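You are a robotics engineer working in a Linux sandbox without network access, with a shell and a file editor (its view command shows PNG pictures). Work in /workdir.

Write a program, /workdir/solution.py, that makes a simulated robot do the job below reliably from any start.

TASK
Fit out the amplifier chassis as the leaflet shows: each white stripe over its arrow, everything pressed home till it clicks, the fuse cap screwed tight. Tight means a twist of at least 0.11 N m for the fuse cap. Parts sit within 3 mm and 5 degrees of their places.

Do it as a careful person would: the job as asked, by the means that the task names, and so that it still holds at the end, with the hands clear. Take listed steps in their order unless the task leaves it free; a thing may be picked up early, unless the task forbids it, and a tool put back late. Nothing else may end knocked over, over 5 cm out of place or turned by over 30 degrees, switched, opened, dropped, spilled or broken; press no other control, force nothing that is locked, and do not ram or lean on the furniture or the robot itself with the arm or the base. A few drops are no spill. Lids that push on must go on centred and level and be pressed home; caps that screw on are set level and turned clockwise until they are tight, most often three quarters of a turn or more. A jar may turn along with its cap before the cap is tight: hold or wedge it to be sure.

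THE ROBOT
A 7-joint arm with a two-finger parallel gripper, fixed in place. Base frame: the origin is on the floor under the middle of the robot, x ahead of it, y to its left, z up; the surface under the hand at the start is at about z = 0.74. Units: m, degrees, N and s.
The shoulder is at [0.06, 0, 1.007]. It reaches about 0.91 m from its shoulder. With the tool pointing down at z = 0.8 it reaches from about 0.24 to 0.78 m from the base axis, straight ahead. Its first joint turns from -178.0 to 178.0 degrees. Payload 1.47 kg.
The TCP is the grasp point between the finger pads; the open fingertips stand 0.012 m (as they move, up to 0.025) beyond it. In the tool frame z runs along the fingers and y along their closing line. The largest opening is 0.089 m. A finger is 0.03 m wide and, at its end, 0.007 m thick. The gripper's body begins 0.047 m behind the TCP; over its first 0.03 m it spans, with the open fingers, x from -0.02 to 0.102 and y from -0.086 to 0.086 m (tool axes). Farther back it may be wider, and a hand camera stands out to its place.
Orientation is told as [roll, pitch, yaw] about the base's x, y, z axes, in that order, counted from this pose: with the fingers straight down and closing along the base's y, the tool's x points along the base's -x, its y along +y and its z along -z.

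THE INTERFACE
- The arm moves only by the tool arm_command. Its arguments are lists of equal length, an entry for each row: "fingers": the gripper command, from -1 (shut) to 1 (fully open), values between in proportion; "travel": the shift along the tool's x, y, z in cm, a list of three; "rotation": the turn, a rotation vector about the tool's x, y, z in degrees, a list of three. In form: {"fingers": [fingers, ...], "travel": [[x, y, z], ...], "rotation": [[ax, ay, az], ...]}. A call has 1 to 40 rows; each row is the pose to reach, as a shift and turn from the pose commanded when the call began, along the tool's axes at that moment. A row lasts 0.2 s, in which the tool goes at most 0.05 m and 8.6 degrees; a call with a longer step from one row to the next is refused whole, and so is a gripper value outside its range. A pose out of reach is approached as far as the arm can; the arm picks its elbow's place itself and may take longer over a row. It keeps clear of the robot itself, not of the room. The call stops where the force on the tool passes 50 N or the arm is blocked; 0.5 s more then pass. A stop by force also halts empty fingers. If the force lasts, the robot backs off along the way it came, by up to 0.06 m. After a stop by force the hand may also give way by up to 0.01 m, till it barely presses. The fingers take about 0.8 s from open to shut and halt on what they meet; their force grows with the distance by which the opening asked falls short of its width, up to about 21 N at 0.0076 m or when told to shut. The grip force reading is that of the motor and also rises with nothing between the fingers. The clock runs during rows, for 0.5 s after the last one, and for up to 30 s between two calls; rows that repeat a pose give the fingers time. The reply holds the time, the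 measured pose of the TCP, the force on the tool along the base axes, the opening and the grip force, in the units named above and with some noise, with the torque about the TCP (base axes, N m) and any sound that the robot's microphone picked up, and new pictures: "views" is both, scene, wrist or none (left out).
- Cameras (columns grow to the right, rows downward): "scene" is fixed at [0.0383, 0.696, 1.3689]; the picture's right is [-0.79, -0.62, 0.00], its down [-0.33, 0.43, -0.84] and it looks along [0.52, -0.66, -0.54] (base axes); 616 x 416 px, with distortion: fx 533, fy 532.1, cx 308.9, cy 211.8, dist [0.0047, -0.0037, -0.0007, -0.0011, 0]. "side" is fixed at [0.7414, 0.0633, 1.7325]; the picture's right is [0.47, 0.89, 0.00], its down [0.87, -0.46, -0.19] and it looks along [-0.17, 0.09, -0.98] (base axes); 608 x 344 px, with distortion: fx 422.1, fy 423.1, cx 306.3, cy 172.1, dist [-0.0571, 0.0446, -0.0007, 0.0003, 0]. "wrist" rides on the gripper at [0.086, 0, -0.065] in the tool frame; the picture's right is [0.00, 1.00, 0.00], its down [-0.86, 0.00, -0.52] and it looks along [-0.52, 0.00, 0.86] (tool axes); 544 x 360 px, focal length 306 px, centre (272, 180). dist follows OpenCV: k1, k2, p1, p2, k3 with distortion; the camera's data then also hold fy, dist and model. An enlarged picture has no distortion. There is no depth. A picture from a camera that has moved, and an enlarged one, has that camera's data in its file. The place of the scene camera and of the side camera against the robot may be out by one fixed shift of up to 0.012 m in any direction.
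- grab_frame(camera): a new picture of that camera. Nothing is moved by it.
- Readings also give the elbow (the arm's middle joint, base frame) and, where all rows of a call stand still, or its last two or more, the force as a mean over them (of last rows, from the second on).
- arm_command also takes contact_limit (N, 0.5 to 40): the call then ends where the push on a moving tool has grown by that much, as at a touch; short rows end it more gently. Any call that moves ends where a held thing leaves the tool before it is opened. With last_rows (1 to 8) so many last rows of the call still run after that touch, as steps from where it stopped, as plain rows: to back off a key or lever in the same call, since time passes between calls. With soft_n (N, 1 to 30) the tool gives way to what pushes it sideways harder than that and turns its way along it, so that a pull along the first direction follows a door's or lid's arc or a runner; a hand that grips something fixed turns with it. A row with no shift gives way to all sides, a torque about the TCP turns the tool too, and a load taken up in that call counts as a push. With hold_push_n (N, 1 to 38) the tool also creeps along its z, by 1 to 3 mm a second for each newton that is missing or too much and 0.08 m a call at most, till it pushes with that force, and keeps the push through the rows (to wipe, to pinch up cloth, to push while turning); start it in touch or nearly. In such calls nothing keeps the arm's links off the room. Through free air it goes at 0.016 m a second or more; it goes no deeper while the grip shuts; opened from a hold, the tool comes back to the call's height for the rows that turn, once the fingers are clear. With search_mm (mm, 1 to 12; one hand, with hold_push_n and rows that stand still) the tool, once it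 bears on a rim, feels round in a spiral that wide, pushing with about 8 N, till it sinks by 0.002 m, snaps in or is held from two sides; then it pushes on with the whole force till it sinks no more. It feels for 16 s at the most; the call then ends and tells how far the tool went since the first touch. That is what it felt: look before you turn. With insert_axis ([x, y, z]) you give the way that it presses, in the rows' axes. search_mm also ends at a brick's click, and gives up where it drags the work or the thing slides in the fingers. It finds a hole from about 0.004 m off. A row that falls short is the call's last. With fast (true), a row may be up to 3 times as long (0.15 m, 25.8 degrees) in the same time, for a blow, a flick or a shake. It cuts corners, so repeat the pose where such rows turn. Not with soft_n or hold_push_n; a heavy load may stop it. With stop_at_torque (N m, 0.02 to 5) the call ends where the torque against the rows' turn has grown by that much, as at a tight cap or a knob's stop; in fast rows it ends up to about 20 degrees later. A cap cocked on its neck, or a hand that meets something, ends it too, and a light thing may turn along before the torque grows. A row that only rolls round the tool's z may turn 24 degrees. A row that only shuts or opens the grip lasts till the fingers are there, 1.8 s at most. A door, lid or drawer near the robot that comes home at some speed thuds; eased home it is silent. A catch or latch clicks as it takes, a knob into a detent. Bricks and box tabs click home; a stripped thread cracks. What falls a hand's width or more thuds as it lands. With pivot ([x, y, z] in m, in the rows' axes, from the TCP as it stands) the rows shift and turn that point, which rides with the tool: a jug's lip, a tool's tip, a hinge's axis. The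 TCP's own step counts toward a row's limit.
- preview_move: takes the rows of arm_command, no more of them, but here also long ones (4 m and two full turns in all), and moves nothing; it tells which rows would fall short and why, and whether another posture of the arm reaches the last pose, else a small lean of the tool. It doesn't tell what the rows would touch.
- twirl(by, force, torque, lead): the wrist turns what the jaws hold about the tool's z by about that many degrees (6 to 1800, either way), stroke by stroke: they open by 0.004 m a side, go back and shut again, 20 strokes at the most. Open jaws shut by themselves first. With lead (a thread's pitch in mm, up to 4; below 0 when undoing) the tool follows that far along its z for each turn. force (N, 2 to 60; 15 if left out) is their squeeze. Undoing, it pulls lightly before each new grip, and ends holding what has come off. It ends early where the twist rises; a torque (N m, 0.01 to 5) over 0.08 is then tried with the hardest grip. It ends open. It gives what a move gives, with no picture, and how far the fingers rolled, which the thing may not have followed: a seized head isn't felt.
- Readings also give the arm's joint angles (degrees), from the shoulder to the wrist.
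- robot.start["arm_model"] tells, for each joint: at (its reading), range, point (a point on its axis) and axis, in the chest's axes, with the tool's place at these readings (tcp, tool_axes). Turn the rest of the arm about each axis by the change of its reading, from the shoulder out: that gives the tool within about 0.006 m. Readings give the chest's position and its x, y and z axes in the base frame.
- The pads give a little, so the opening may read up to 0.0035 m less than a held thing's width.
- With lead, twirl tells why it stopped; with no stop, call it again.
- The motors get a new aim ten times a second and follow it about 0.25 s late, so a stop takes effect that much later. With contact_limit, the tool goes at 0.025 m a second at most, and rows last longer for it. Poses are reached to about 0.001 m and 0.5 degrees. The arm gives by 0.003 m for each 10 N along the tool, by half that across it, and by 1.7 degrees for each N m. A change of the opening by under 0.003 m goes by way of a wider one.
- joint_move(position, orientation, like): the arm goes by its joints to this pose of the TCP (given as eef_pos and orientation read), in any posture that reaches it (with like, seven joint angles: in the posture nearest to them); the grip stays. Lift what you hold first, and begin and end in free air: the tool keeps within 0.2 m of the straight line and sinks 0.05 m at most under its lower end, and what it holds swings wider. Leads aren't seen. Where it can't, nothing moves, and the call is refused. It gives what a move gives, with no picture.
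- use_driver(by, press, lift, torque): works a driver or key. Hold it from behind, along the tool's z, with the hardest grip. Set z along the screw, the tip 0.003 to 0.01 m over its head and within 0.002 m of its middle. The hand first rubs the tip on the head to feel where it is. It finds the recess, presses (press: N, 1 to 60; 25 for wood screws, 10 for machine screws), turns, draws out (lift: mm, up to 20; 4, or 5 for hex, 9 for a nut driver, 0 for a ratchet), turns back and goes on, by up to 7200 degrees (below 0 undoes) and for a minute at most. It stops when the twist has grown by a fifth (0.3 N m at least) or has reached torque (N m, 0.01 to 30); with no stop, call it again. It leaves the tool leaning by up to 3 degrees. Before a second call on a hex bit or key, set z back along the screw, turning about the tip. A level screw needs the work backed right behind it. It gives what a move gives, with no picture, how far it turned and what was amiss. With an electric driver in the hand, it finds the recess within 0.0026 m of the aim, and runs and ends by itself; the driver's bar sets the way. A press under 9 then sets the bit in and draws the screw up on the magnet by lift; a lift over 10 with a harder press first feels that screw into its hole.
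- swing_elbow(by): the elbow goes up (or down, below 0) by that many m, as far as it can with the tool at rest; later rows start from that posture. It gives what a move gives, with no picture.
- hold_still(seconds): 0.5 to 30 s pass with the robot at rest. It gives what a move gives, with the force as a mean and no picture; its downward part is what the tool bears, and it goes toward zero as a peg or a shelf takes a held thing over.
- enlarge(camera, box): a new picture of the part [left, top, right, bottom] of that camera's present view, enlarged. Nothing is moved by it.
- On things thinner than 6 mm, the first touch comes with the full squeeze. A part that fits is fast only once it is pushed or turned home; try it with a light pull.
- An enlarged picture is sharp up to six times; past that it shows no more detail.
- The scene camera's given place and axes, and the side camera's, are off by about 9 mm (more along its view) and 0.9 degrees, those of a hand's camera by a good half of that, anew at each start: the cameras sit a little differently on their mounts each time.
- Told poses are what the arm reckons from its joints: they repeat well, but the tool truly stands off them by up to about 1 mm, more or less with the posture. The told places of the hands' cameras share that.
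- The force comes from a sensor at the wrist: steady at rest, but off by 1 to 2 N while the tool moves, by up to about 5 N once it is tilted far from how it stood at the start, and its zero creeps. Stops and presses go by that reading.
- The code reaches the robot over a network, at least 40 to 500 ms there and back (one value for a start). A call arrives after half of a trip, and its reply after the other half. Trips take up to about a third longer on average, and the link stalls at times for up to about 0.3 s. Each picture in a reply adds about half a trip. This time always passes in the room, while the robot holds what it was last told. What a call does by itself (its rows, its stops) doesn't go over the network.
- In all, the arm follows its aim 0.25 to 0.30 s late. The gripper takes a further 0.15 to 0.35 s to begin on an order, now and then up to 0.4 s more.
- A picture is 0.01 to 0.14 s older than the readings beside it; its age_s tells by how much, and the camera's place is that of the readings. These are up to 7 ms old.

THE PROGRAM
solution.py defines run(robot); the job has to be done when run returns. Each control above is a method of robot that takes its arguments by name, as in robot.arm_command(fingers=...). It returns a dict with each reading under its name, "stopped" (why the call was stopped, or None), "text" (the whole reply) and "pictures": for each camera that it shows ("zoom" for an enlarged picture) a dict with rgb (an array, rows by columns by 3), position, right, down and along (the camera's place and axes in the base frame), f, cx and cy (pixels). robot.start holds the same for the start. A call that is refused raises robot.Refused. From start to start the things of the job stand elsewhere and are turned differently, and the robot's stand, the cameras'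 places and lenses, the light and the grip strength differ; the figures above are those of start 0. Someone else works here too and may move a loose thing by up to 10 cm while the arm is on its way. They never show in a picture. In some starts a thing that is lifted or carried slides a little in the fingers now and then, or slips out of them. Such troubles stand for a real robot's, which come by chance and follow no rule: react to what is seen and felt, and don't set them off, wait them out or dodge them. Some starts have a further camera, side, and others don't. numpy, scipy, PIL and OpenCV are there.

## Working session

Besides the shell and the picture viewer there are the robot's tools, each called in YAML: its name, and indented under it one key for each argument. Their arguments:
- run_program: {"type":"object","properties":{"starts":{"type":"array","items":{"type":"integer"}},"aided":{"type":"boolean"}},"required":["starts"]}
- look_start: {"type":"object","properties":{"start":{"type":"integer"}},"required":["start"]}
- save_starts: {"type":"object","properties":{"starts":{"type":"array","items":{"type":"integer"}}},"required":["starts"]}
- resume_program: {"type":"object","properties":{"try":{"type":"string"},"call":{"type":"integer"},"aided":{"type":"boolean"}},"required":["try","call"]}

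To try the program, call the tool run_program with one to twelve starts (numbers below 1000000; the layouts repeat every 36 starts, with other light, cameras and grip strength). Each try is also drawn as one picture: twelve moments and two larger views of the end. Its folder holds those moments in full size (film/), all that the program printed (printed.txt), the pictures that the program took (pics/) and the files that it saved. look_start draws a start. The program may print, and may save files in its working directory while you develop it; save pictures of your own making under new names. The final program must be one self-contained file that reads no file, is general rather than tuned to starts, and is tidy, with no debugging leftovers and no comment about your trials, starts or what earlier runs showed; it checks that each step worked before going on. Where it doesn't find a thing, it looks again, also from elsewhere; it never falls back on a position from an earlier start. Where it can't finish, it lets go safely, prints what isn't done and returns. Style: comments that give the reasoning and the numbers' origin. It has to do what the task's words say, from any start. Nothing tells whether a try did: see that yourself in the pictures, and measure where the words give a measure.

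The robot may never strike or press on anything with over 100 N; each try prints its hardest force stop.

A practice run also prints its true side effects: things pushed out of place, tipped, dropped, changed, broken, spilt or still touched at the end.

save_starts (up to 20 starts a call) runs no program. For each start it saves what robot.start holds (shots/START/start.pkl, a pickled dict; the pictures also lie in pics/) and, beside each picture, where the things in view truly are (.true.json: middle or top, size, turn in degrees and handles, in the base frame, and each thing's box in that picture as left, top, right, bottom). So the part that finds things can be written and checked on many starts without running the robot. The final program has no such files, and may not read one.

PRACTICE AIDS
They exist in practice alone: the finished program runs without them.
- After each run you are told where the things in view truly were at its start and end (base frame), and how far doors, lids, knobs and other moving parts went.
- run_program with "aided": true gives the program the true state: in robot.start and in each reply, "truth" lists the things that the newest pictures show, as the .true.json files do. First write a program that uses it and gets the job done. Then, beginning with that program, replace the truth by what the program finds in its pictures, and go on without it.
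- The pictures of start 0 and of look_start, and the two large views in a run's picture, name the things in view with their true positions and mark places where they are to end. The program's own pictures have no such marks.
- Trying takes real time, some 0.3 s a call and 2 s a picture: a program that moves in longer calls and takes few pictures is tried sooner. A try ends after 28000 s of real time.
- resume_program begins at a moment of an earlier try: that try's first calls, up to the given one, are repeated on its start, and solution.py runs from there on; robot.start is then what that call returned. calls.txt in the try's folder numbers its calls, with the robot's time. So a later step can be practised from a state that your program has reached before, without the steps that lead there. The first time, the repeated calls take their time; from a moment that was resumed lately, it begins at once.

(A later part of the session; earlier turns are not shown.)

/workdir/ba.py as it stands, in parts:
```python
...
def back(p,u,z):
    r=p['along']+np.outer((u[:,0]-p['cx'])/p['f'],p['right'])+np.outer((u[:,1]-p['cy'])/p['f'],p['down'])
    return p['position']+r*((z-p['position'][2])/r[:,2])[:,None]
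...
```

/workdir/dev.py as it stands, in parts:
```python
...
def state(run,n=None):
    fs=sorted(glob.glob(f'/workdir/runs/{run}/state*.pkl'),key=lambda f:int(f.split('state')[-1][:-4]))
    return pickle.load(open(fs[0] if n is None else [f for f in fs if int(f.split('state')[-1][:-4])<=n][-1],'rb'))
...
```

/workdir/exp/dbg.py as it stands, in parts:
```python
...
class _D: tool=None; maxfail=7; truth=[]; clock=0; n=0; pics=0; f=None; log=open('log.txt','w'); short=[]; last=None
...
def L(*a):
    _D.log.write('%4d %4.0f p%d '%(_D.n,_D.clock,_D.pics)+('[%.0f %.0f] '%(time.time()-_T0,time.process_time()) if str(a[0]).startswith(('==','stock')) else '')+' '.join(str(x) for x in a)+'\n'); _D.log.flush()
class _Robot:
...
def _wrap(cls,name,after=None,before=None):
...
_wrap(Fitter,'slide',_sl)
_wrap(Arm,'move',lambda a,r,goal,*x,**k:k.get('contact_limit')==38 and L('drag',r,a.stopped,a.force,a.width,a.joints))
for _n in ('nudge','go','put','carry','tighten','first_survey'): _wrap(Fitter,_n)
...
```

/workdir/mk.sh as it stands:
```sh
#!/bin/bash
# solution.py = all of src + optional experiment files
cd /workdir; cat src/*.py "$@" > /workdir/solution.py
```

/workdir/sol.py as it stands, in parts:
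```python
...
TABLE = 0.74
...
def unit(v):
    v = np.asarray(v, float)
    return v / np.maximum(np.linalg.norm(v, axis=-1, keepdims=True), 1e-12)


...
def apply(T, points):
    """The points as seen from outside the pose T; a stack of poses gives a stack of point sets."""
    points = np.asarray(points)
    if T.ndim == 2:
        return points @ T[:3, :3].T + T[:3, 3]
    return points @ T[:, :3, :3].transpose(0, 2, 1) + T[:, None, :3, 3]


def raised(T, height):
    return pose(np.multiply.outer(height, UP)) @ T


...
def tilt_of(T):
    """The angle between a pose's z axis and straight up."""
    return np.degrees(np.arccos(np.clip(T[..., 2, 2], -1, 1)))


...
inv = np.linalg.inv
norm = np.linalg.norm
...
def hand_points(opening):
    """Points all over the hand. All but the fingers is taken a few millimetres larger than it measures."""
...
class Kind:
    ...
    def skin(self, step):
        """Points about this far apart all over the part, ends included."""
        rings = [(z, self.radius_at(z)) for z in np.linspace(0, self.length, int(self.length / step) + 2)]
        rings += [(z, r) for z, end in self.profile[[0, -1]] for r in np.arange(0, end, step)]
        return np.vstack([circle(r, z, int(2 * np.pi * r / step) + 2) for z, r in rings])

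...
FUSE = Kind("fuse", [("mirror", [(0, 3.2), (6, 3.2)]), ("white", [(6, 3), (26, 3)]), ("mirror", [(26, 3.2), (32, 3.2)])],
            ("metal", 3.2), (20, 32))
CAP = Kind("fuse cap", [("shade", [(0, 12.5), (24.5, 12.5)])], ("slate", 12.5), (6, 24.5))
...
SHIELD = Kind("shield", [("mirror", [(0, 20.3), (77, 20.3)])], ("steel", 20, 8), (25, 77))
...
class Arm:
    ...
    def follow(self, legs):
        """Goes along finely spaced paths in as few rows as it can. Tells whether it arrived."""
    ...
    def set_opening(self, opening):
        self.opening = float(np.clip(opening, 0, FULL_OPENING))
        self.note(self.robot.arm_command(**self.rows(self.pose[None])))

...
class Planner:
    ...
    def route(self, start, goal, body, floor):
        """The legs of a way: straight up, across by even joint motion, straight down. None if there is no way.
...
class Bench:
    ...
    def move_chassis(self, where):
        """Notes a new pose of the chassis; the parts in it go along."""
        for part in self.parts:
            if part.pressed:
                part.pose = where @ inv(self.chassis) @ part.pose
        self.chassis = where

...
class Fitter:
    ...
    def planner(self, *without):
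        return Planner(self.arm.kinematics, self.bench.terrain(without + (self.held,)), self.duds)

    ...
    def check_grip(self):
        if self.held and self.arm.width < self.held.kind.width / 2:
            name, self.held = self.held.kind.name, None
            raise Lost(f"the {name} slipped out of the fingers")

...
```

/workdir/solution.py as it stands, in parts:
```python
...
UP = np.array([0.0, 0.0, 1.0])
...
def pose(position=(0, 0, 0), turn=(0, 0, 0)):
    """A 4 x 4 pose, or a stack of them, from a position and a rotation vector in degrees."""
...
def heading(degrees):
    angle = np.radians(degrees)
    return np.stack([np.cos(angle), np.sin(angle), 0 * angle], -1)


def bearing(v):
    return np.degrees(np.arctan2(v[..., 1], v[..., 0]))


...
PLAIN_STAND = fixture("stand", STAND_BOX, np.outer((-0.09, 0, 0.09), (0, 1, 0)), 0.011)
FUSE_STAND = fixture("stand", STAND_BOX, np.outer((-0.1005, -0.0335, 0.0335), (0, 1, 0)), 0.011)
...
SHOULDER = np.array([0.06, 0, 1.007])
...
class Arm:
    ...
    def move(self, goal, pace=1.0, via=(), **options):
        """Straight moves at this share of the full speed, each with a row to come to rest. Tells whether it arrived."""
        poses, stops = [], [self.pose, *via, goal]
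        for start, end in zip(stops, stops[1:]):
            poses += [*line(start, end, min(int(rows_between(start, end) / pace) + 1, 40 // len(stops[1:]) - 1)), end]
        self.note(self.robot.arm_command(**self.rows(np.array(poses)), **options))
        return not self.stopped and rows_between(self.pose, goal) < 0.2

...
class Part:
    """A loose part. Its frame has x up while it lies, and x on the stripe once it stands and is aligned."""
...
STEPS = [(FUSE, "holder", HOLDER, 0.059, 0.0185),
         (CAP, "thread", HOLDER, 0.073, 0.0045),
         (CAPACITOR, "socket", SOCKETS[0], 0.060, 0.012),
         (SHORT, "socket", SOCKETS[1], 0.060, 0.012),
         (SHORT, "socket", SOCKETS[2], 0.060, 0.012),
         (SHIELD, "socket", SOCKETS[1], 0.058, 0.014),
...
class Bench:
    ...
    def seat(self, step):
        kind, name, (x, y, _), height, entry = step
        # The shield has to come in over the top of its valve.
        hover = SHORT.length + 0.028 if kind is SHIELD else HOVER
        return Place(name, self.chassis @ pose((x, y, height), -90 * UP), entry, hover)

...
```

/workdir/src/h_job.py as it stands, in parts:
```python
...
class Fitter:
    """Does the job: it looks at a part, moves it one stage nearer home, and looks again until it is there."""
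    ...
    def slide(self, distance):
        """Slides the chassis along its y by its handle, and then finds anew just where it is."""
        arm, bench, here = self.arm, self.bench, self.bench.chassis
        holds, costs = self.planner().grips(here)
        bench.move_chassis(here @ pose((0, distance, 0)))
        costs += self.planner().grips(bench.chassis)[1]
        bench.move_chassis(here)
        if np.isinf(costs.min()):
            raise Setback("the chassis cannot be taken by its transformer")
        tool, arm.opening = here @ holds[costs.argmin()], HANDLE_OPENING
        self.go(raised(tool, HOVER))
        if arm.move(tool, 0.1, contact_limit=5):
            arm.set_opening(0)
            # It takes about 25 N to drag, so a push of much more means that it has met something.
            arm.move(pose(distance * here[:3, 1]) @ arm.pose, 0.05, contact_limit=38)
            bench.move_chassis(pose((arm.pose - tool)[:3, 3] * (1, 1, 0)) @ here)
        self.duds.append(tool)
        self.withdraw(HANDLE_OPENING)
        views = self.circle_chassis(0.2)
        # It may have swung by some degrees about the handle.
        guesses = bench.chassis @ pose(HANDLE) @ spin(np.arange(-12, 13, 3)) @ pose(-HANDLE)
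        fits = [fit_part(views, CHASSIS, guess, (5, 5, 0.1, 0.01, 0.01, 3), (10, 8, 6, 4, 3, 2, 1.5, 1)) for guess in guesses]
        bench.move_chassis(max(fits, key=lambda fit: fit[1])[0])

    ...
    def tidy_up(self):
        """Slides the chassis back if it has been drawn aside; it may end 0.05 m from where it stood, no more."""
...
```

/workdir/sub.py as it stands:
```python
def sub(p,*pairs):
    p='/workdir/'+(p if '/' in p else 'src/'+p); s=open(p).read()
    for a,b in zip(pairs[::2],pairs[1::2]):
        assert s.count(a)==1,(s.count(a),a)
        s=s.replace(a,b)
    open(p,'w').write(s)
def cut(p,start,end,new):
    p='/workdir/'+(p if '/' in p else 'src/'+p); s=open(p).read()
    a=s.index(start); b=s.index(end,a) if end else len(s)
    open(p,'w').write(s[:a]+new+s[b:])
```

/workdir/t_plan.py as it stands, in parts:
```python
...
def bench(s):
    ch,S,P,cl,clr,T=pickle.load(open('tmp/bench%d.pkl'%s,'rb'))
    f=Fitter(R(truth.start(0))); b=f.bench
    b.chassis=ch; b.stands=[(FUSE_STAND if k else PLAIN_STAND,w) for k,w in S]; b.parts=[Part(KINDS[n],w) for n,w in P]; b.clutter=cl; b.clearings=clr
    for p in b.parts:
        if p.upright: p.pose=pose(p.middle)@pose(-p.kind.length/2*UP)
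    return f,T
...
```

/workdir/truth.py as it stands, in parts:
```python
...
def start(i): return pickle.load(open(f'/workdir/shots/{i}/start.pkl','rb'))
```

```bash
cd /workdir && ./px <<'E'
from sub import *
sub('h_job.py','''            # It takes about 25 N to drag, so a push of much more means that it has met something.
            arm.move(pose(distance * here[:3, 1]) @ arm.pose, 0.05, contact_limit=38)
''','''            # It takes about 25 N to drag. Under that load the hand trails by 9 mm, and in pushing outwards it sinks
            # by 10 mm, which would jam the chassis on the mat; so the hand leads and rises by as much.
            way = np.sign(distance) * here[:3, 1]
            lead = pose(0.009 * way + 0.012 * max(way @ heading(bearing(tool[:3, 3] - SHOULDER)), 0) * UP)
            end = pose(abs(distance) * way) @ arm.pose
            arm.move(end, 0.05, via=[lead @ arm.pose, lead @ end], contact_limit=40)
''')
sub('exp/dbg.py',"k.get('contact_limit')==38","k.get('contact_limit')==40")
E
cat > exp/back.py <<'E'

def run(robot):
    robot.start['arm_model']=MODEL; robot.start['chest position']=CHEST
    import pickle
    st=pickle.loads(STATE); r=_Robot(robot); f=Fitter(r); b=f.bench
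    b.chassis=st['chassis']; b.stands=[(FUSE_STAND if k else PLAIN_STAND,w) for k,w in st['stands']]
    b.parts=[Part(s[0],b.seat(s).pose) for s in STEPS]
    for q in b.parts: q.pressed=True
    b.clutter=st['clutter'].astype(float); f.mount,f.balance,f.origin=st['mount'],st['balance'],st['origin']
    robot.start['pictures']={'wrist':robot.grab_frame(camera='wrist')['pictures']['wrist']}
    f.tidy_up()
    print(open('log.txt').read()[-1500:])
E
cat > mkback.py <<'E'
import sys,pickle
from dev import *
run=sys.argv[1]; s=int(run.split('start')[1]); st=state(run,10**6); st['origin']=state(run)['chassis']; st['clutter']=st['clutter'][::3].astype(np.float16); st['clearings']=None
S=truth.start(s%36)
open('exp/_st.py','w').write('\nMODEL=%r\nCHEST=%r\nSTATE=%r\n'%(json.loads(json.dumps(S['arm_model'],default=lambda a:a.tolist())),list(map(float,S['chest position'])),pickle.dumps(st)))
E
python mkback.py 024_start737; ./mk.sh exp/dbg.py exp/_st.py exp/back.py; ls -la solution.py; grep -n "home True" runs/024_start7{37,45,49,51}/log.txt | awk -F: '{a[$1]=$0} END{for(k in a) print a[k]}' | cut -c1-100
```

```text
-rw-r--r-- 1 agent agent 347391 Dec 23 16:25 solution.py
runs/024_start737/log.txt:236: 508 1408 p162 home True [ 1.  -0.4 -2.8] turn -0.4
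runs/024_start745/log.txt:253: 538 1355 p157 home True [-0.7  0.6 -1.7] turn -0.5
runs/024_start751/log.txt:246: 552 1359 p182 home True [ 0.6 -0.3 -2.2] turn -0.1
runs/024_start749/log.txt:226: 421 1225 p122 home True [ 0.3 -0.  -2.2] turn -0.6
```

resume_program:
  try: "024_start737"
  call: 508
  aided: true

```text
start 737: the program ran to its end; ended at 1452 s after 15 calls; force stops 0; side effects: none; picture: runs/027_start737/film.png
truly, at the start (base frame, m): amplifier chassis middle [0.394, 0.398, 0.798], turned -45.0 degrees; fuse middle [0.149, 0.584, 0.759], turned 122.0 degrees; short valve middle [0.617, 0.22, 0.776], turned -37.0 degrees; short valve middle [0.158, 0.432, 0.776], turned -115.0 degrees; tall valve middle [0.508, 0.46, 0.756], turned -120.0 degrees; tall valve middle [0.551, 0.094, 0.756], turned -130.0 degrees; rectifier valve middle [0.286, 0.298, 0.756], turned -98.0 degrees; capacitor can middle [0.426, 0.05, 0.757], turned 74.0 degrees; valve shield middle [0.326, 0.215, 0.779], turned -144.0 degrees; fuse cap middle [0.231, 0.26, 0.752], turned -77.0 degrees; valve stand middle [0.518, 0.199, 0.749], turned -45.0 degrees
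truly, at the end (base frame, m): amplifier chassis middle [0.393, 0.389, 0.798], turned -42.0 degrees; short valve middle [0.328, 0.405, 0.835], turned -42.0 degrees; short valve middle [0.279, 0.449, 0.835], turned -42.0 degrees; tall valve middle [0.373, 0.365, 0.846], turned -42.0 degrees; tall valve middle [0.417, 0.325, 0.846], turned -42.0 degrees; rectifier valve middle [0.462, 0.286, 0.841], turned -41.0 degrees; capacitor can middle [0.383, 0.464, 0.842], turned -40.0 degrees; valve shield middle [0.279, 0.449, 0.837], turned 81.0 degrees; fuse cap middle [0.333, 0.508, 0.823], turned 3.0 degrees; valve stand middle [0.235, 0.638, 0.749], turned -58.0 degrees; leaflet middle [0.606, 0.573, 0.873], turned -42.0 degrees; valve stand middle [0.518, 0.199, 0.749], turned -45.0 degrees; blue power plug middle [0.108, 0.681, 0.746], turned -45.0 degrees
   5 1429 p0 drag False None [-6.2 -8.8  5.9] 0.0554 [ 19.2  30.8  31.4 100.4 -18.7  55.4 -76.9]
  14 1452 p3 slid 0.05271622512433527 [ 5.9 -7.4  0.1] yaw 3.2 err [0.7 0.6] 0.2
```

```bash
cd /workdir && python mkback.py 024_start751; ./mk.sh exp/dbg.py exp/_st.py exp/back.py
```

```text
(no output)
```

resume_program:
  try: "024_start751"
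  call: 552
  aided: true

```text
start 751: the program ran to its end; ended at 1458 s after 38 calls; force stops 0; side effects: none; picture: runs/028_start751/film.png
truly, at the start (base frame, m): amplifier chassis middle [0.677, 0.327, 0.798], turned -45.0 degrees; fuse middle [0.369, 0.391, 0.759], turned 137.0 degrees; short valve middle [0.65, 0.137, 0.776], turned -3.0 degrees; short valve middle [0.476, 0.409, 0.776], turned 134.0 degrees; tall valve middle [0.524, 0.244, 0.756], turned -34.0 degrees; tall valve middle [0.8, 0.391, 0.756], turned 56.0 degrees; rectifier valve middle [0.436, 0.29, 0.756], turned 148.0 degrees; capacitor can middle [0.594, 0.184, 0.757], turned 33.0 degrees; valve shield middle [0.59, 0.068, 0.779], turned -106.0 degrees; fuse cap middle [0.304, 0.356, 0.752], turned -56.0 degrees
truly, at the end (base frame, m): amplifier chassis middle [0.652, 0.298, 0.798], turned -42.0 degrees; short valve middle [0.539, 0.36, 0.835], turned -42.0 degrees; short valve middle [0.587, 0.316, 0.835], turned -43.0 degrees; tall valve middle [0.675, 0.235, 0.846], turned -42.0 degrees; tall valve middle [0.631, 0.275, 0.846], turned -42.0 degrees; rectifier valve middle [0.719, 0.194, 0.841], turned -42.0 degrees; capacitor can middle [0.642, 0.373, 0.842], turned -42.0 degrees; valve shield middle [0.539, 0.36, 0.837], turned 122.0 degrees; fuse cap middle [0.593, 0.419, 0.823], turned -23.0 degrees; valve stand middle [0.437, 0.465, 0.749], turned -43.0 degrees; leaflet middle [0.841, 0.579, 0.873], turned -40.0 degrees; blue power plug middle [0.391, 0.61, 0.746], turned -45.0 degrees; blue power lead middle [0.293, 0.549, 0.742]
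the chassis cannot be taken by its transformer
   4 1371 p0 drag False stopped in row 11: the force on the tool changed by as much as was asked; the commanded pose now lies on the row's line, as far along as the tool got [15.9  9.  -0.7] 0.0552 [26.7 45.4 -3.2 73.   6.8 54.2 65.1]
  12 1387 p3 slid 0.07714719719443597 [ -1.5 -68.5   0.1] yaw 1.3 err [-0.2  0.4] 0.3
  12 1387 p3 !! slide the chassis cannot be taken by its transformer
  16 1401 p3 drag False stopped in row 15: the force on the tool changed by as much as was asked; the commanded pose now lies on the row's line, as far along as the tool got [11.4  6.6 -0.6] 0.0548 [  19.8   55.4   10.8   56.1   -8.6   66.6 -107.9]
  25 1422 p6 slid 0.040491582836286094 [  0.4 -57.6   0.2] yaw 2.2 err [-0.2  0.8] 0.2
  29 1442 p6 drag True None [7.9 1.  0.9] 0.0552 [ 43.8  66.6 -23.1  39.9  -5.   75.3  78.3]
  37 1458 p9 slid 0.01952731424897184 [  3.1 -38.1   0.3] yaw 2.6 err [-0.2  0.4] -0.4
```

```bash
cd /workdir && ls runs | tail -4 && grep -n "def slide" -A 32 src/h_job.py && cat runs/028_start751/calls.txt | sed -n 552,560p
```

```text
025_start737
026_start737
027_start737
028_start751
303:    def slide(self, distance):
304-        """Slides the chassis along its y by its handle, and then finds anew just where it is."""
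305-        arm, bench, here = self.arm, self.bench, self.bench.chassis
306-        holds, costs = self.planner().grips(here)
307-        bench.move_chassis(here @ pose((0, distance, 0)))
308-        costs += self.planner().grips(bench.chassis)[1]
309-        bench.move_chassis(here)
310-        if np.isinf(costs.min()):
311-            raise Setback("the chassis cannot be taken by its transformer")
312-        tool, arm.opening = here @ holds[costs.argmin()], HANDLE_OPENING
313-        self.go(raised(tool, HOVER))
314-        if arm.move(tool, 0.1, contact_limit=5):
315-            arm.set_opening(0)
316-            # It takes about 25 N to drag. Under that load the hand trails by 9 mm, and in pushing outwards it sinks
317-            # by 10 mm, which would jam the chassis on the mat; so the hand leads and rises by as much.
318-            way = np.sign(distance) * here[:3, 1]
319-            lead = pose(0.009 * way + 0.012 * max(way @ heading(bearing(tool[:3, 3] - SHOULDER)), 0) * UP)
320-            end = pose(abs(distance) * way) @ arm.pose
321-            arm.move(end, 0.05, via=[lead @ arm.pose, lead @ end], contact_limit=40)
322-            bench.move_chassis(pose((arm.pose - tool)[:3, 3] * (1, 1, 0)) @ here)
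323-        self.duds.append(tool)
324-        self.withdraw(HANDLE_OPENING)
325-        views = self.circle_chassis(0.2)
326-        # It may have swung by some degrees about the handle.
327-        guesses = bench.chassis @ pose(HANDLE) @ spin(np.arange(-12, 13, 3)) @ pose(-HANDLE)
328-        fits = [fit_part(views, CHASSIS, guess, (5, 5, 0.1, 0.01, 0.01, 3), (10, 8, 6, 4, 3, 2, 1.5, 1)) for guess in guesses]
329-        bench.move_chassis(max(fits, key=lambda fit: fit[1])[0])
330-
331-    def make_room(self, part, cost):
332-        """Takes a step towards getting at a part, if there is a way that is cheaper than this. Tells whether it did."""
333-        nudge = (np.inf,) if part.upright else self.planner(part).best_nudge(part, self.planner())
334-        slide, distance, others = self.best_slide(part) if nudge[0] > AWKWARD and not part.pressed else (np.inf, 0, [])
335-        if cost <= min(nudge[0], slide):
552 1358.9 s enlarge
553 1359.1 s grab_frame
554 1363.0 s arm_command
555 1365.9 s arm_command
556 1367.9 s arm_command
557 1371.0 s arm_command
558 1373.1 s arm_command
559 1374.8 s arm_command
560 1377.8 s arm_command
```

```bash
cd /workdir && ./px <<'E'
from sub import *
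cut('h_job.py','            # It takes about 25 N to drag. Under that load','            bench.move_chassis(pose((arm.pose - tool)','''            self.drag(distance * here[:3, 1])
''')
sub('h_job.py','''    def slide(self, distance):''','''    def drag(self, shift):
        """Drags what the hand grips over the mat, in short steps."""
        arm, end, way = self.arm, self.arm.pose[:3, 3] + shift, unit(shift)
        for _ in range(int(norm(shift) / 0.005) + 6):
            # The chassis takes about 25 N; much more means that it has met something.
            if (end - arm.pose[:3, 3]) @ way < 0.003 or -arm.force @ way > 40:
                break
            # The arm sags as it pushes, which would jam the chassis. It gives by 0.3 mm per N, so this lifts with 4 N.
            arm.move(pose(0.006 * way + 0.0003 * (arm.force[2] + 4) * UP) @ arm.pose, 0.07)
        arm.move(pose(0.0003 * arm.force * (1, 1, 0)) @ arm.pose, 0.07)

    def slide(self, distance):''')
sub('exp/dbg.py',"k.get('contact_limit')==40 and L('drag',r,a.stopped,a.force,a.width,a.joints)","x==(0.07,) and L('  drag',a.pose[:3,3]*1e3,a.stopped or '',a.force)")
E
sed -i 's/\[-1500:\]/[-2600:]/' exp/back.py; ./mk.sh exp/dbg.py exp/_st.py exp/back.py
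```

```text
(no output)
```

resume_program:
  try: "024_start751"
  call: 552
  aided: true

```text
start 751: the program ran to its end; ended at 1405 s after 28 calls; force stops 0; side effects: none; picture: runs/029_start751/film.png
truly, at the start (base frame, m): amplifier chassis middle [0.677, 0.327, 0.798], turned -45.0 degrees; fuse middle [0.369, 0.391, 0.759], turned 137.0 degrees; short valve middle [0.65, 0.137, 0.776], turned -3.0 degrees; short valve middle [0.476, 0.409, 0.776], turned 134.0 degrees; tall valve middle [0.524, 0.244, 0.756], turned -34.0 degrees; tall valve middle [0.8, 0.391, 0.756], turned 56.0 degrees; rectifier valve middle [0.436, 0.29, 0.756], turned 148.0 degrees; capacitor can middle [0.594, 0.184, 0.757], turned 33.0 degrees; valve shield middle [0.59, 0.068, 0.779], turned -106.0 degrees; fuse cap middle [0.304, 0.356, 0.752], turned -56.0 degrees
truly, at the end (base frame, m): amplifier chassis middle [0.675, 0.325, 0.798], turned -44.0 degrees; short valve middle [0.563, 0.39, 0.835], turned -44.0 degrees; short valve middle [0.61, 0.344, 0.835], turned -44.0 degrees; tall valve middle [0.696, 0.261, 0.846], turned -44.0 degrees; tall valve middle [0.653, 0.303, 0.846], turned -44.0 degrees; rectifier valve middle [0.739, 0.219, 0.841], turned -44.0 degrees; capacitor can middle [0.667, 0.4, 0.842], turned -44.0 degrees; valve shield middle [0.563, 0.39, 0.837], turned 120.0 degrees; fuse cap middle [0.619, 0.447, 0.823], turned -25.0 degrees; valve stand middle [0.437, 0.465, 0.749], turned -43.0 degrees; leaflet middle [0.841, 0.579, 0.873], turned -40.0 degrees; blue power plug middle [0.391, 0.61, 0.746], turned -45.0 degrees; blue power lead middle [0.293, 0.549, 0.742]
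   4 1370 p0   drag [676.9 290.6 845.9]  [-9.  -5.5  4.7]
   5 1371 p0   drag [677.2 290.8 845.5]  [-18.4 -12.1   2.9]
   6 1372 p0   drag [677.8 291.4 845. ]  [-29.9 -19.9   5.2]
   7 1374 p0   drag [682.9 294.8 845. ]  [-25.4 -18.3  -0.8]
   8 1375 p0   drag [687.3 298.1 845.2]  [-24.7 -19.4   0. ]
   9 1376 p0   drag [692.2 302.5 845.5]  [-21.7 -18.4  -3.7]
  10 1377 p0   drag [696.7 306.3 845.7]  [-20.  -17.7  -0.5]
  11 1379 p0   drag [701.  310.6 846.1]  [-17.8 -17.6  -5.7]
  12 1380 p0   drag [705.6 314.6 846.4]  [-20.8 -18.8  -4. ]
  13 1381 p0   drag [710.  318.5 846.3]  [-20.5 -18.5  -3.5]
  14 1383 p0   drag [715.7 323.6 847.1]  [-19.9 -18.3  -4. ]
  15 1384 p0   drag [719.  326.7 847. ]  [-22.3 -20.2  -3.1]
  16 1385 p0   drag [723.6 331.4 847.4]  [-19.9 -18.1  -3.8]
  17 1386 p0   drag [728.3 335.9 847.7]  [-22.7 -20.6  -2.9]
  18 1388 p0   drag [732.7 340.6 848. ]  [-18.  -18.2  -6.8]
  19 1389 p0   drag [732.8 340.6 848.8]  [  5.6  -3.9 -10.2]
  27 1405 p3 slid 0.07714719719443597 [ 0.6 -3.1  0.1] yaw 1.0 err [-0.2  0.1] 0.0
```

```bash
cd /workdir && sed -i 's/-arm.force @ way > 40/-arm.force @ way > 42/' src/h_job.py
for f in runs/0{17,18,19,20,22,24}_*/log.txt; do grep -H "!!.*slipped" $f; done 2>/dev/null | sed 's/runs.//; s/.log.txt://; s/slipped.*//' | tr -s ' '; ls -d runs/0{17,18,19,20,22,24}_* | wc -l; grep -h "!!" runs/0{19,20,22,24}_*/log.txt | sed 's/.*!! //' | sort | uniq -c | sort -rn
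```

```text
018_start2 116 338 p42 !! go the capacitor 
018_start2 190 501 p71 !! go the capacitor 
018_start2 418 1048 p144 !! go the tall valve 
019_start366 284 695 p91 !! pick the tall valve 
019_start374 412 998 p127 !! go the rectifier 
020_start737 137 398 p48 !! pick the capacitor 
022_start737 133 413 p46 !! pick the capacitor 
022_start753 297 885 p84 !! pick the tall valve 
022_start754 272 710 p83 !! pick the tall valve 
022_start754 382 934 p123 !! go the tall valve 
022_start754 490 1154 p163 !! pick the rectifier 
024_start737 126 386 p46 !! pick the capacitor 
024_start745 231 651 p63 !! go the capacitor 
024_start751 272 707 p82 !! go the rectifier 
024_start751 396 1010 p129 !! pick the tall valve 
48
     16 nudge there is no way to move the tall valve
     16 nudge there is no way to move the capacitor
      8 put the fuse did not go into the holder
      6 go the arm did not arrive (None)
      5 put the short valve did not go into the hole
      5 locate the tall valve is not where it was thought to be
      4 pick the tall valve slipped out of the fingers
      4 approach the fuse cap has moved
      3 pick the capacitor slipped out of the fingers
      2 put the tall valve did not go into the socket
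      2 go the rectifier slipped out of the fingers
      1 put the short valve did not go into the socket
      1 put the fuse cap did not go into the thread
      1 put the fuse cap did not go into the mat
      1 put the capacitor did not go into the socket
      1 put the capacitor did not go into the hole
      1 pick the rectifier slipped out of the fingers
      1 pick the fingers did not close on the tall valve
      1 pick the fingers did not close on the rectifier
      1 locate the short valve is not where it was thought to be
      1 go the tall valve slipped out of the fingers
      1 go the capacitor slipped out of the fingers
      1 do the capacitor could not be fitted
      1 carry there was no place for the short valve
      1 approach the shield has moved
      1 approach the fingers met something on the way to the rectifier
      1 approach the fingers met something on the way to the capacitor
      1 approach the capacitor has moved
```

```bash
cd /workdir && cat > exp/drop.py <<'E'

# development only: let go of some parts on the way, to exercise the recovery
STEPS[2:]=[STEPS[3],STEPS[5]]
_todo=[FUSE,CAP,SHIELD]; _put=Fitter.put; _D.maxfail=14
def _drop(f,place,goal):
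    k=f.held.kind
    if k in _todo:
        _todo.remove(k); mode=(int(f.origin[0,3]*1e2)+len(_todo))%3
        a=f.arm; g=raised(goal@inv(f.grip),place.hover)
        if mode:
            legs=f.planner().route(a.pose,g,np.vstack([hand_points(a.width),apply(f.grip,k.skin(.008))]),TABLE)
            a.follow(legs[:1]+[legs[1][:(200,370)[mode-1]]])
        L('DROP',k.name,mode,(a.pose[:3,3]*1e3).round()); a.set_opening(k.width+.015); a.move(raised(a.pose,.06)); a.set_opening(0); f.check_grip()
    return _put(f,place,goal)
Fitter.put=_drop
def _tr(b,r,views): L('   believed',[(p.kind.name,int(tilt_of(p.pose)),(p.middle*1e3).round().tolist()) for p in b.parts if p.kind in (FUSE,CAP,SHIELD) and not p.fitted])
_wrap(Bench,'take_stock',_tr)
E
./mk.sh exp/dbg.py exp/drop.py
```

```text
(no output)
```

run_program:
  starts: [756,757,758,759,762,765]
  aided: true

```text
start 756: the program ran to its end; ended at 1823 s after 955 calls; force stops 0; side effects: none; picture: runs/030_start756/film.png
truly, at the start (base frame, m): amplifier chassis middle [0.56, 0.103, 0.798], turned -90.0 degrees; fuse middle [0.42, 0.318, 0.759], turned 87.0 degrees; short valve middle [0.434, -0.044, 0.755], turned -2.0 degrees; short valve middle [0.37, 0.227, 0.776], turned 93.0 degrees; tall valve middle [0.712, 0.389, 0.756], turned -100.0 degrees; tall valve middle [0.354, -0.148, 0.755], turned 87.0 degrees; rectifier valve middle [0.706, 0.042, 0.756], turned -5.0 degrees; capacitor can middle [0.554, -0.14, 0.787], turned -114.0 degrees; valve shield middle [0.38, 0.097, 0.779], turned 4.0 degrees; fuse cap middle [0.439, 0.019, 0.752], turned -149.0 degrees; blue power lead middle [0.445, 0.531, 0.742]; valve stand middle [0.52, 0.313, 0.749], turned -93.0 degrees
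truly, at the end (base frame, m): amplifier chassis middle [0.56, 0.103, 0.798], turned -90.0 degrees; short valve middle [0.487, 0.315, 0.78], turned -143.0 degrees; short valve middle [0.37, 0.227, 0.776], turned 93.0 degrees; tall valve middle [0.712, 0.389, 0.756], turned -100.0 degrees; tall valve middle [0.354, -0.148, 0.755], turned 87.0 degrees; rectifier valve middle [0.706, 0.042, 0.756], turned -5.0 degrees; capacitor can middle [0.554, -0.14, 0.787], turned -114.0 degrees; valve shield middle [0.38, 0.097, 0.779], turned 4.0 degrees; fuse cap middle [0.436, 0.04, 0.752], turned -172.0 degrees; red t-shirt middle [0.578, -0.471, 0.746], its own corners (two of the hem, then the upper outer ends) [[0.399, -0.694, 0.748], [0.731, -0.711, 0.742], [0.834, -0.37, 0.742], [0.332, -0.345, 0.748]], the middle of its top edge [0.588, -0.269, 0.747], 100% lying open; red t-shirt middle [0.542, -0.463, 0.742], its own corners (two of the hem, then the upper outer ends) [[0.376, -0.695, 0.742], [0.709, -0.695, 0.742], [0.793, -0.349, 0.741], [0.29, -0.349, 0.743]], the middle of its top edge [0.542, -0.261, 0.742], 100% lying open; valve stand middle [0.554, -0.14, 0.749], turned -92.0 degrees; leaflet middle [0.857, 0.069, 0.873], turned -90.0 degrees
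calls 955 pics 453 cpu 546 ['79:the fuse slipped out of the fingers', '138:the fuse is not where it was thought to be', '199:the fuse is not where it was thought to be', '259:the fuse is not where it was thought to be', '320:the fuse is not where it was thought to be', '379:the fuse is not where it was thought to be', '478:the fuse cap slipped out of the fingers', '542:the fuse is not where it was thought to be']

start 757: the program ran to its end; ended at 1476 s after 749 calls; force stops 0; side effects: none; picture: runs/030_start757/film.png
truly, at the start (base frame, m): amplifier chassis middle [0.517, -0.136, 0.798], turned -90.0 degrees; short valve middle [0.359, -0.419, 0.776], turned 19.0 degrees; short valve middle [0.628, 0.153, 0.776], turned -107.0 degrees; tall valve middle [0.342, -0.069, 0.756], turned -87.0 degrees; tall valve middle [0.478, -0.451, 0.755], turned -91.0 degrees; rectifier valve middle [0.466, 0.154, 0.756], turned 84.0 degrees; capacitor can middle [0.477, -0.345, 0.787], turned -110.0 degrees; valve shield middle [0.342, -0.264, 0.779], turned -68.0 degrees; fuse cap middle [0.374, -0.126, 0.752], turned -119.0 degrees; valve stand middle [0.477, -0.345, 0.749], turned -88.0 degrees
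truly, at the end (base frame, m): amplifier chassis middle [0.517, -0.136, 0.798], turned -90.0 degrees; short valve middle [0.359, -0.419, 0.776], turned 19.0 degrees; short valve middle [0.628, 0.153, 0.776], turned -107.0 degrees; tall valve middle [0.342, -0.069, 0.756], turned -87.0 degrees; tall valve middle [0.478, -0.451, 0.755], turned -91.0 degrees; rectifier valve middle [0.466, 0.154, 0.756], turned 84.0 degrees; capacitor can middle [0.477, -0.345, 0.787], turned -110.0 degrees; valve shield middle [0.342, -0.264, 0.779], turned -68.0 degrees; fuse cap middle [0.515, -0.053, 0.81], turned -53.0 degrees; blue power lead middle [0.445, 0.281, 0.742]; valve stand middle [0.507, 0.081, 0.749], turned -90.0 degrees; red patch lead middle [0.427, 0.392, 0.743]; blue power plug middle [0.558, 0.255, 0.746], turned -90.0 degrees; blue power plug middle [0.558, 0.307, 0.746], turned -90.0 degrees; red patch plug middle [0.553, 0.366, 0.747], turned -90.0 degrees; red patch plug middle [0.553, 0.418, 0.747], turned -90.0 degrees
calls 749 pics 327 cpu 384 ['76:the fuse slipped out of the fingers', '180:the fuse cap slipped out of the fingers', '241:there is no way to move the fuse cap', '300:the fuse cap is not where it was thought to be', '368:the fingers did not close on the fuse cap', '381:the fingers did not close on the fuse cap', '387:the fuse cap is not where it was thought to be', '448:the fuse cap is not where it was thought to be']

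start 758: the program ran to its end; ended at 1960 s after 982 calls; force stops 0; side effects: none; picture: runs/030_start758/film.png
truly, at the start (base frame, m): amplifier chassis middle [0.58, -0.18, 0.798], turned -86.0 degrees; fuse middle [0.419, 0.048, 0.759], turned 87.0 degrees; short valve middle [0.42, -0.301, 0.776], turned -83.0 degrees; short valve middle [0.408, 0.165, 0.776], turned -39.0 degrees; tall valve middle [0.365, -0.037, 0.756], turned -42.0 degrees; tall valve middle [0.415, -0.167, 0.756], turned 3.0 degrees; rectifier valve middle [0.395, -0.094, 0.755], turned 118.0 degrees; capacitor can middle [0.612, -0.495, 0.757], turned 176.0 degrees; valve shield middle [0.331, -0.307, 0.779], turned -57.0 degrees; fuse cap middle [0.325, 0.118, 0.752], turned 74.0 degrees; valve stand middle [0.519, 0.043, 0.749], turned -93.0 degrees; blue power plug middle [0.558, 0.205, 0.746], turned -90.0 degrees
truly, at the end (base frame, m): amplifier chassis middle [0.58, -0.18, 0.798], turned -86.0 degrees; short valve middle [0.42, -0.301, 0.776], turned -83.0 degrees; short valve middle [0.408, 0.165, 0.776], turned -39.0 degrees; tall valve middle [0.365, -0.037, 0.756], turned -42.0 degrees; tall valve middle [0.415, -0.167, 0.756], turned 3.0 degrees; rectifier valve middle [0.395, -0.094, 0.755], turned 118.0 degrees; capacitor can middle [0.612, -0.495, 0.757], turned 176.0 degrees; valve shield middle [0.331, -0.307, 0.779], turned -57.0 degrees; fuse cap middle [0.597, -0.025, 0.81], turned -42.0 degrees; valve stand middle [0.519, 0.043, 0.749], turned -93.0 degrees; valve stand middle [0.548, -0.402, 0.749], turned -92.0 degrees; blue power lead middle [0.445, 0.231, 0.742]; leaflet middle [0.826, -0.196, 0.873], turned -98.0 degrees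; blue power plug middle [0.558, 0.205, 0.746], turned -90.0 degrees
calls 982 pics 455 cpu 572 ['77:the fuse slipped out of the fingers', '169:the fuse cap slipped out of the fingers', '229:the fuse cap is not where it was thought to be', '291:the fuse cap is not where it was thought to be', '353:the fuse cap is not where it was thought to be', '416:the fuse cap is not where it was thought to be', '475:the fuse cap is not where it was thought to be', '537:the fuse cap is not where it was thought to be']

start 759: the program ran to its end; ended at 1946 s after 940 calls; force stops 0; side effects: none; picture: runs/030_start759/film.png
truly, at the start (base frame, m): amplifier chassis middle [0.602, 0.298, 0.798], turned -43.0 degrees; short valve middle [0.593, -0.044, 0.776], turned 148.0 degrees; short valve middle [0.474, 0.244, 0.776], turned 73.0 degrees; tall valve middle [0.388, 0.281, 0.756], turned -173.0 degrees; tall valve middle [0.771, 0.03, 0.756], turned -137.0 degrees; rectifier valve middle [0.45, 0.099, 0.756], turned -138.0 degrees; capacitor can middle [0.528, 0.158, 0.757], turned 1.0 degrees; valve shield middle [0.525, 0.02, 0.779], turned 11.0 degrees; fuse cap middle [0.342, 0.506, 0.752], turned 26.0 degrees; valve stand middle [0.363, 0.422, 0.749], turned -44.0 degrees; valve stand middle [0.71, 0.11, 0.749], turned -45.0 degrees
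truly, at the end (base frame, m): amplifier chassis middle [0.602, 0.298, 0.798], turned -43.0 degrees; fuse middle [0.529, 0.419, 0.814], turned 81.0 degrees; short valve middle [0.593, -0.044, 0.776], turned 148.0 degrees; short valve middle [0.474, 0.244, 0.776], turned 73.0 degrees; tall valve middle [0.388, 0.281, 0.756], turned -173.0 degrees; tall valve middle [0.771, 0.03, 0.756], turned -137.0 degrees; rectifier valve middle [0.45, 0.099, 0.756], turned -138.0 degrees; capacitor can middle [0.528, 0.158, 0.757], turned 1.0 degrees; valve shield middle [0.525, 0.02, 0.779], turned 11.0 degrees; fuse cap middle [0.342, 0.506, 0.752], turned 26.0 degrees; leaflet middle [0.779, 0.497, 0.873], turned -39.0 degrees; valve stand middle [0.363, 0.422, 0.749], turned -44.0 degrees; valve stand middle [0.71, 0.11, 0.749], turned -45.0 degrees; blue power plug middle [0.285, 0.575, 0.746], turned -45.0 degrees; blue power plug middle [0.248, 0.611, 0.746], turned -45.0 degrees; blue power lead middle [0.187, 0.514, 0.742]
calls 940 pics 440 cpu 572 ['77:the fuse slipped out of the fingers', '135:the fuse is not where it was thought to be', '195:there is no way to move the fuse', '254:there is no way to move the fuse', '315:there is no way to move the fuse', '377:there is no way to move the fuse', '446:the fuse is not where it was thought to be', '507:the fuse is not where it was thought to be']

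start 762: the program ran to its end; ended at 369 s after 201 calls; force stops 0; side effects: none; picture: runs/030_start762/film.png
truly, at the start (base frame, m): amplifier chassis middle [0.622, -0.19, 0.798], turned -91.0 degrees; fuse middle [0.457, 0.031, 0.759], turned 90.0 degrees; short valve middle [0.596, -0.476, 0.776], turned -92.0 degrees; short valve middle [0.556, 0.12, 0.776], turned 161.0 degrees; tall valve middle [0.41, -0.222, 0.756], turned 26.0 degrees; tall valve middle [0.761, -0.437, 0.756], turned -83.0 degrees; rectifier valve middle [0.751, 0.018, 0.756], turned 93.0 degrees; capacitor can middle [0.442, -0.332, 0.757], turned 175.0 degrees; valve shield middle [0.485, -0.154, 0.779], turned -72.0 degrees; fuse cap middle [0.436, -0.092, 0.752], turned -143.0 degrees; valve stand middle [0.557, -0.425, 0.749], turned -90.0 degrees
truly, at the end (base frame, m): amplifier chassis middle [0.622, -0.19, 0.798], turned -91.0 degrees; fuse middle [0.615, -0.066, 0.801], turned 13.0 degrees; short valve middle [0.596, -0.476, 0.776], turned -92.0 degrees; short valve middle [0.556, 0.12, 0.776], turned 161.0 degrees; tall valve middle [0.41, -0.222, 0.756], turned 26.0 degrees; tall valve middle [0.761, -0.437, 0.756], turned -83.0 degrees; rectifier valve middle [0.751, 0.018, 0.756], turned 93.0 degrees; capacitor can middle [0.442, -0.332, 0.757], turned 175.0 degrees; valve shield middle [0.485, -0.154, 0.779], turned -72.0 degrees; fuse cap middle [0.436, -0.092, 0.752], turned -143.0 degrees; leaflet middle [0.878, -0.124, 0.873], turned -95.0 degrees; blue power plug middle [0.608, 0.205, 0.746], turned -90.0 degrees; blue power plug middle [0.608, 0.257, 0.746], turned -90.0 degrees; valve stand middle [0.557, 0.031, 0.749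], turned -90.0 degrees; red patch plug middle [0.603, 0.316, 0.747], turned -90.0 degrees; red patch plug middle [0.603, 0.368, 0.747], turned -90.0 degrees
calls 201 pics 89 cpu 99 ['88:the fuse slipped out of the fingers', '146:the fuse is not where it was thought to be', '201:there is no place to look from', '201:there is no place to look from', '201:there is no place to look from', '201:there is no place to look from', '201:there is no place to look from', '201:there is no place to look from']

start 765: the program ran to its end; ended at 1816 s after 924 calls; force stops 0; side effects: none; picture: runs/030_start765/film.png
truly, at the start (base frame, m): amplifier chassis middle [0.465, 0.327, 0.798], turned -45.0 degrees; fuse middle [0.171, 0.331, 0.759], turned 134.0 degrees; short valve middle [0.467, 0.01, 0.776], turned 41.0 degrees; short valve middle [0.343, 0.166, 0.776], turned -111.0 degrees; tall valve middle [0.314, 0.245, 0.756], turned -10.0 degrees; tall valve middle [0.775, 0.256, 0.756], turned 165.0 degrees; rectifier valve middle [0.508, 0.465, 0.756], turned 55.0 degrees; capacitor can middle [0.465, 0.129, 0.757], turned 147.0 degrees; valve shield middle [0.391, 0.095, 0.779], turned -106.0 degrees; fuse cap middle [0.254, 0.297, 0.752], turned 110.0 degrees; valve stand middle [0.588, 0.129, 0.749], turned -45.0 degrees
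truly, at the end (base frame, m): amplifier chassis middle [0.465, 0.327, 0.798], turned -45.0 degrees; fuse middle [0.28, 0.41, 0.774], turned 105.0 degrees; short valve middle [0.467, 0.01, 0.776], turned 41.0 degrees; short valve middle [0.343, 0.166, 0.776], turned -111.0 degrees; tall valve middle [0.314, 0.245, 0.756], turned -10.0 degrees; tall valve middle [0.775, 0.256, 0.756], turned 165.0 degrees; rectifier valve middle [0.508, 0.465, 0.756], turned 55.0 degrees; capacitor can middle [0.465, 0.129, 0.757], turned 147.0 degrees; valve shield middle [0.391, 0.095, 0.779], turned -106.0 degrees; fuse cap middle [0.254, 0.297, 0.752], turned 110.0 degrees; valve stand middle [0.244, 0.4, 0.749], turned -46.0 degrees; blue power lead middle [0.081, 0.549, 0.742]; blue power plug middle [0.179, 0.61, 0.746], turned -45.0 degrees; red patch lead middle [-0.01, 0.614, 0.743]; blue power plug middle [0.142, 0.647, 0.746], turned -45.0 degrees; red patch plug middle [0.097, 0.685, 0.747], turned -45.0 degrees
calls 924 pics 445 cpu 572 ['78:the fuse slipped out of the fingers', '136:the fuse is not where it was thought to be', '196:the fuse is not where it was thought to be', '256:the fuse is not where it was thought to be', '317:the fuse is not where it was thought to be', '380:the fuse is not where it was thought to be', '443:the fuse is not where it was thought to be', '504:the fuse is not where it was thought to be']
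```

```bash
cd /workdir; for s in 756 757 758 759 762 765; do echo "--- $s"; grep "DROP\|believed\|locate fuse\|plan \|nudge\|picked\|feel\|home" runs/030_start$s/log.txt | tr -s ' ' | sed "s/('shield[^)]*)//; s/believed//" | cut -c1-150 | awk 'NR>3' | head -19; done
```

```text
--- 756
 75 147 p33 picked w 6.4
 76 149 p33 DROP fuse 1 [520. 287. 876.]
 134 226 p60  [, ('fuse cap', 3, [439.0, 18.0, 750.0]), ('fuse', 0, [420.0, 318.0, 759.0])]
 193 327 p89  [, ('fuse cap', 3, [439.0, 18.0, 750.0]), ('fuse', 87, [375.0, -142.0, 761.0])]
 253 431 p119  [, ('fuse cap', 1, [439.0, 18.0, 751.0]), ('fuse', 92, [765.0, 4.0, 761.0])]
 314 541 p149  [, ('fuse cap', 4, [439.0, 17.0, 750.0]), ('fuse', 93, [765.0, -49.0, 760.0])]
 375 659 p179  [, ('fuse cap', 3, [439.0, 18.0, 750.0]), ('fuse', 0, [420.0, 318.0, 759.0])]
 434 768 p208  [, ('fuse cap', 2, [439.0, 18.0, 751.0]), ('fuse', 91, [765.0, -85.0, 759.0])]
 439 811 p210 locate fuse sc 0.54 0.53 err[ 246.3 -372.3 -15.5] tilt 91.4/0 aligned [765. -84. 759.]
 439 811 p210 plan NONE 1
 439 811 p210 nudge inf
 443 820 p212 plan 10.1 pick 3.6 lean 75 hole [487. 314. 745.]
 449 836 p213 picked w 28.5
 459 864 p214 feel hole True probes 3.0
 465 879 p216 locate fuse sc 0.54 0.53 aligned [765. -83. 758.]
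 465 879 p216 plan NONE 1
 465 879 p216 nudge inf
 469 889 p218 locate fuse cap sc 0.57 0.59 err[ 0.1 -0.6 0.2] tilt 0.0/0 aligned [439. 18. 752.]
 469 889 p218 plan 7.1 pick 0.1 lean 0 mat [377. 406. 740.]
--- 757
 73 141 p33 picked w 6.4
 73 141 p33 DROP fuse 0 [407. 82. 836.]
 132 223 p60  [, ('fuse cap', 1, [374.0, -126.0, 749.0]), ('fuse', 0, [408.0, 81.0, 759.0])]
 136 253 p62 locate fuse sc 0.71 0.67 err[ 1.7 -0.3 0. ] tilt 0.0/0 aligned [409. 82. 759.]
 136 253 p62 plan 1.3 pick 1.3 lean -7 holder [567. -11. 799.]
 143 268 p63 picked w 6.4
 160 323 p64 feel holder True probes 7.0
 166 334 p66 locate fuse sc 0.56 0.56 err[ 1. 0. -1.5] tilt 0.0/0 aligned [567. -11. 813.]
 166 334 p66 home True [-0.2 -0.2 -1.5] turn -150.0
 170 342 p68 locate fuse cap sc 0.57 0.63 err[0.5 0.3 0.2] tilt 0.0/0 aligned [ 375. -126. 752.]
 170 342 p68 plan 0.4 pick 0.2 lean 0 thread [567. -11. 813.]
 176 356 p69 picked w 24.8
 177 359 p69 DROP fuse cap 2 [551. -24. 892.]
 235 436 p96  [, ('fuse cap', 107, [369.0, -88.0, 746.0])]
 241 475 p99 locate fuse cap sc 0.20 0.21 ..0.35 err[-148.4 -11.7 -64.3] tilt 111.2/180 dir 32.6 aligned [367. -65. 746.]
 241 475 p99 plan NONE 0
 241 475 p99 nudge inf
 241 475 p99 nudge inf
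 241 475 p99 nudge inf
--- 758
 74 153 p33 picked w 6.5
 74 153 p33 DROP fuse 0 [418. 51. 836.]
 133 239 p60  [, ('fuse cap', 3, [325.0, 119.0, 751.0]), ('fuse', 0, [418.0, 50.0, 759.0])]
 137 270 p62 locate fuse sc 0.73 0.74 err[-0.6 0.6 0. ] tilt 0.0/0 aligned [419. 49. 759.]
 137 270 p62 plan 1.3 pick 1.3 lean -7 holder [621. -51. 799.]
 144 288 p63 picked w 6.0
 149 300 p64 feel holder True probes 1.0
 155 311 p66 locate fuse sc 0.58 0.59 err[ 0.6 1.5 -1.2] tilt 0.0/0 aligned [621. -52. 814.]
 155 311 p66 home True [ 0.4 0.6 -1.2] turn -150.0
 159 320 p68 locate fuse cap sc 0.59 0.63 err[-0.2 1.6 0.2] tilt 0.0/0 aligned [325. 120. 752.]
 159 320 p68 plan 1.1 pick 0.9 lean -15 thread [621. -51. 813.]
 165 333 p69 picked w 23.9
 166 337 p69 DROP fuse cap 2 [603. -30. 886.]
 225 421 p96  [, ('fuse cap', 110, [184.0, 194.0, 753.0])]
 285 535 p125  [, ('fuse cap', 2, [381.0, -16.0, 752.0])]
 347 660 p155  [, ('fuse cap', 103, [184.0, 191.0, 753.0])]
 410 789 p185  [, ('fuse cap', 2, [412.0, -140.0, 751.0])]
 471 911 p215  [, ('fuse cap', 90, [810.0, 243.0, 748.0])]
 531 1029 p244  [, ('fuse cap', 94, [697.0, -404.0, 756.0])]
--- 759
 73 158 p33 picked w 6.5
 74 162 p33 DROP fuse 2 [528. 421. 891.]
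 131 246 p60  [, ('fuse cap', 3, [341.0, 505.0, 751.0]), ('fuse', 0, [293.0, 348.0, 759.0])]
 190 357 p89  [, ('fuse cap', 4, [341.0, 505.0, 751.0]), ('fuse', 89, [789.0, 367.0, 744.0])]
 195 396 p91 locate fuse sc 0.57 0.57 aligned [789. 367. 743.]
 195 396 p91 plan NONE 0
 195 396 p91 nudge inf
 250 476 p118  [, ('fuse cap', 4, [340.0, 505.0, 751.0]), ('fuse', 90, [664.0, 469.0, 745.0])]
 254 512 p120 locate fuse sc 0.52 0.49 aligned [663. 469. 743.]
 254 512 p120 plan NONE 0
 254 512 p120 nudge inf
 309 593 p147  [, ('fuse cap', 2, [341.0, 505.0, 752.0]), ('fuse', 92, [663.0, 469.0, 745.0])]
 315 641 p149 locate fuse sc 0.52 0.52 aligned [663. 469. 744.]
 315 641 p149 plan NONE 0
 315 641 p149 nudge inf
 372 727 p176  [, ('fuse cap', 3, [341.0, 505.0, 751.0]), ('fuse', 88, [663.0, 469.0, 745.0])]
 377 775 p178 locate fuse sc 0.53 0.53 aligned [663. 470. 743.]
 377 775 p178 plan NONE 0
 377 775 p178 nudge inf
--- 762
 84 166 p33 picked w 6.4
 85 170 p33 DROP fuse 2 [662. -60. 890.]
 142 256 p60  [, ('fuse cap', 2, [435.0, -93.0, 750.0]), ('fuse', 0, [456.0, 29.0, 759.0])]
 201 368 p89  [, ('fuse cap', 1, [435.0, -93.0, 751.0]), ('fuse', 104, [1090.0, 63.0, 749.0])]
--- 765
 74 146 p33 picked w 6.4
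 75 148 p33 DROP fuse 1 [280. 409. 873.]
 132 228 p60  [('fuse cap', 1, [253.0, 297.0, 750.0]), ('fuse', 0, [171.0, 330.0, 759.0]), ]
 191 335 p89  [('fuse cap', 1, [253.0, 297.0, 751.0]), , ('fuse', 22, [300.0, -148.0, 757.0])]
 250 445 p118  [, ('fuse cap', 1, [253.0, 296.0, 749.0]), ('fuse', 90, [706.0, 393.0, 758.0])]
 311 561 p148  [, ('fuse cap', 1, [253.0, 296.0, 750.0]), ('fuse', 92, [639.0, 449.0, 760.0])]
 372 682 p178  [('fuse cap', 1, [253.0, 297.0, 749.0]), , ('fuse', 89, [537.0, 535.0, 746.0])]
 435 816 p208  [, ('fuse cap', 0, [253.0, 296.0, 750.0]), ('fuse', 89, [672.0, 419.0, 745.0])]
 500 948 p238  [, ('fuse cap', 0, [253.0, 297.0, 751.0]), ('fuse', 177, [313.0, 805.0, 755.0])]
 558 1063 p267  [('fuse cap', 1, [253.0, 297.0, 749.0]), , ('fuse', 114, [0.0, 745.0, 748.0])]
 620 1186 p297  [('fuse cap', 1, [254.0, 296.0, 750.0]), , ('fuse', 23, [351.0, 170.0, 759.0])]
 678 1297 p326  [('fuse cap', 0, [253.0, 297.0, 751.0]), , ('fuse', 29, [70.0, 730.0, 749.0])]
 737 1412 p355  [, ('fuse cap', 1, [253.0, 296.0, 749.0]), ('fuse', 90, [718.0, 432.0, 814.0])]
 801 1543 p385  [, ('fuse cap', 0, [253.0, 297.0, 750.0]), ('fuse', 28, [3.0, 809.0, 757.0])]
 860 1662 p414  [, ('fuse cap', 1, [253.0, 297.0, 750.0]), ('fuse', 2, [324.0, -143.0, 820.0])]
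 920 1778 p443  [('fuse cap', 0, [253.0, 297.0, 750.0]), , ('fuse', 0, [171.0, 330.0, 759.0])]
```

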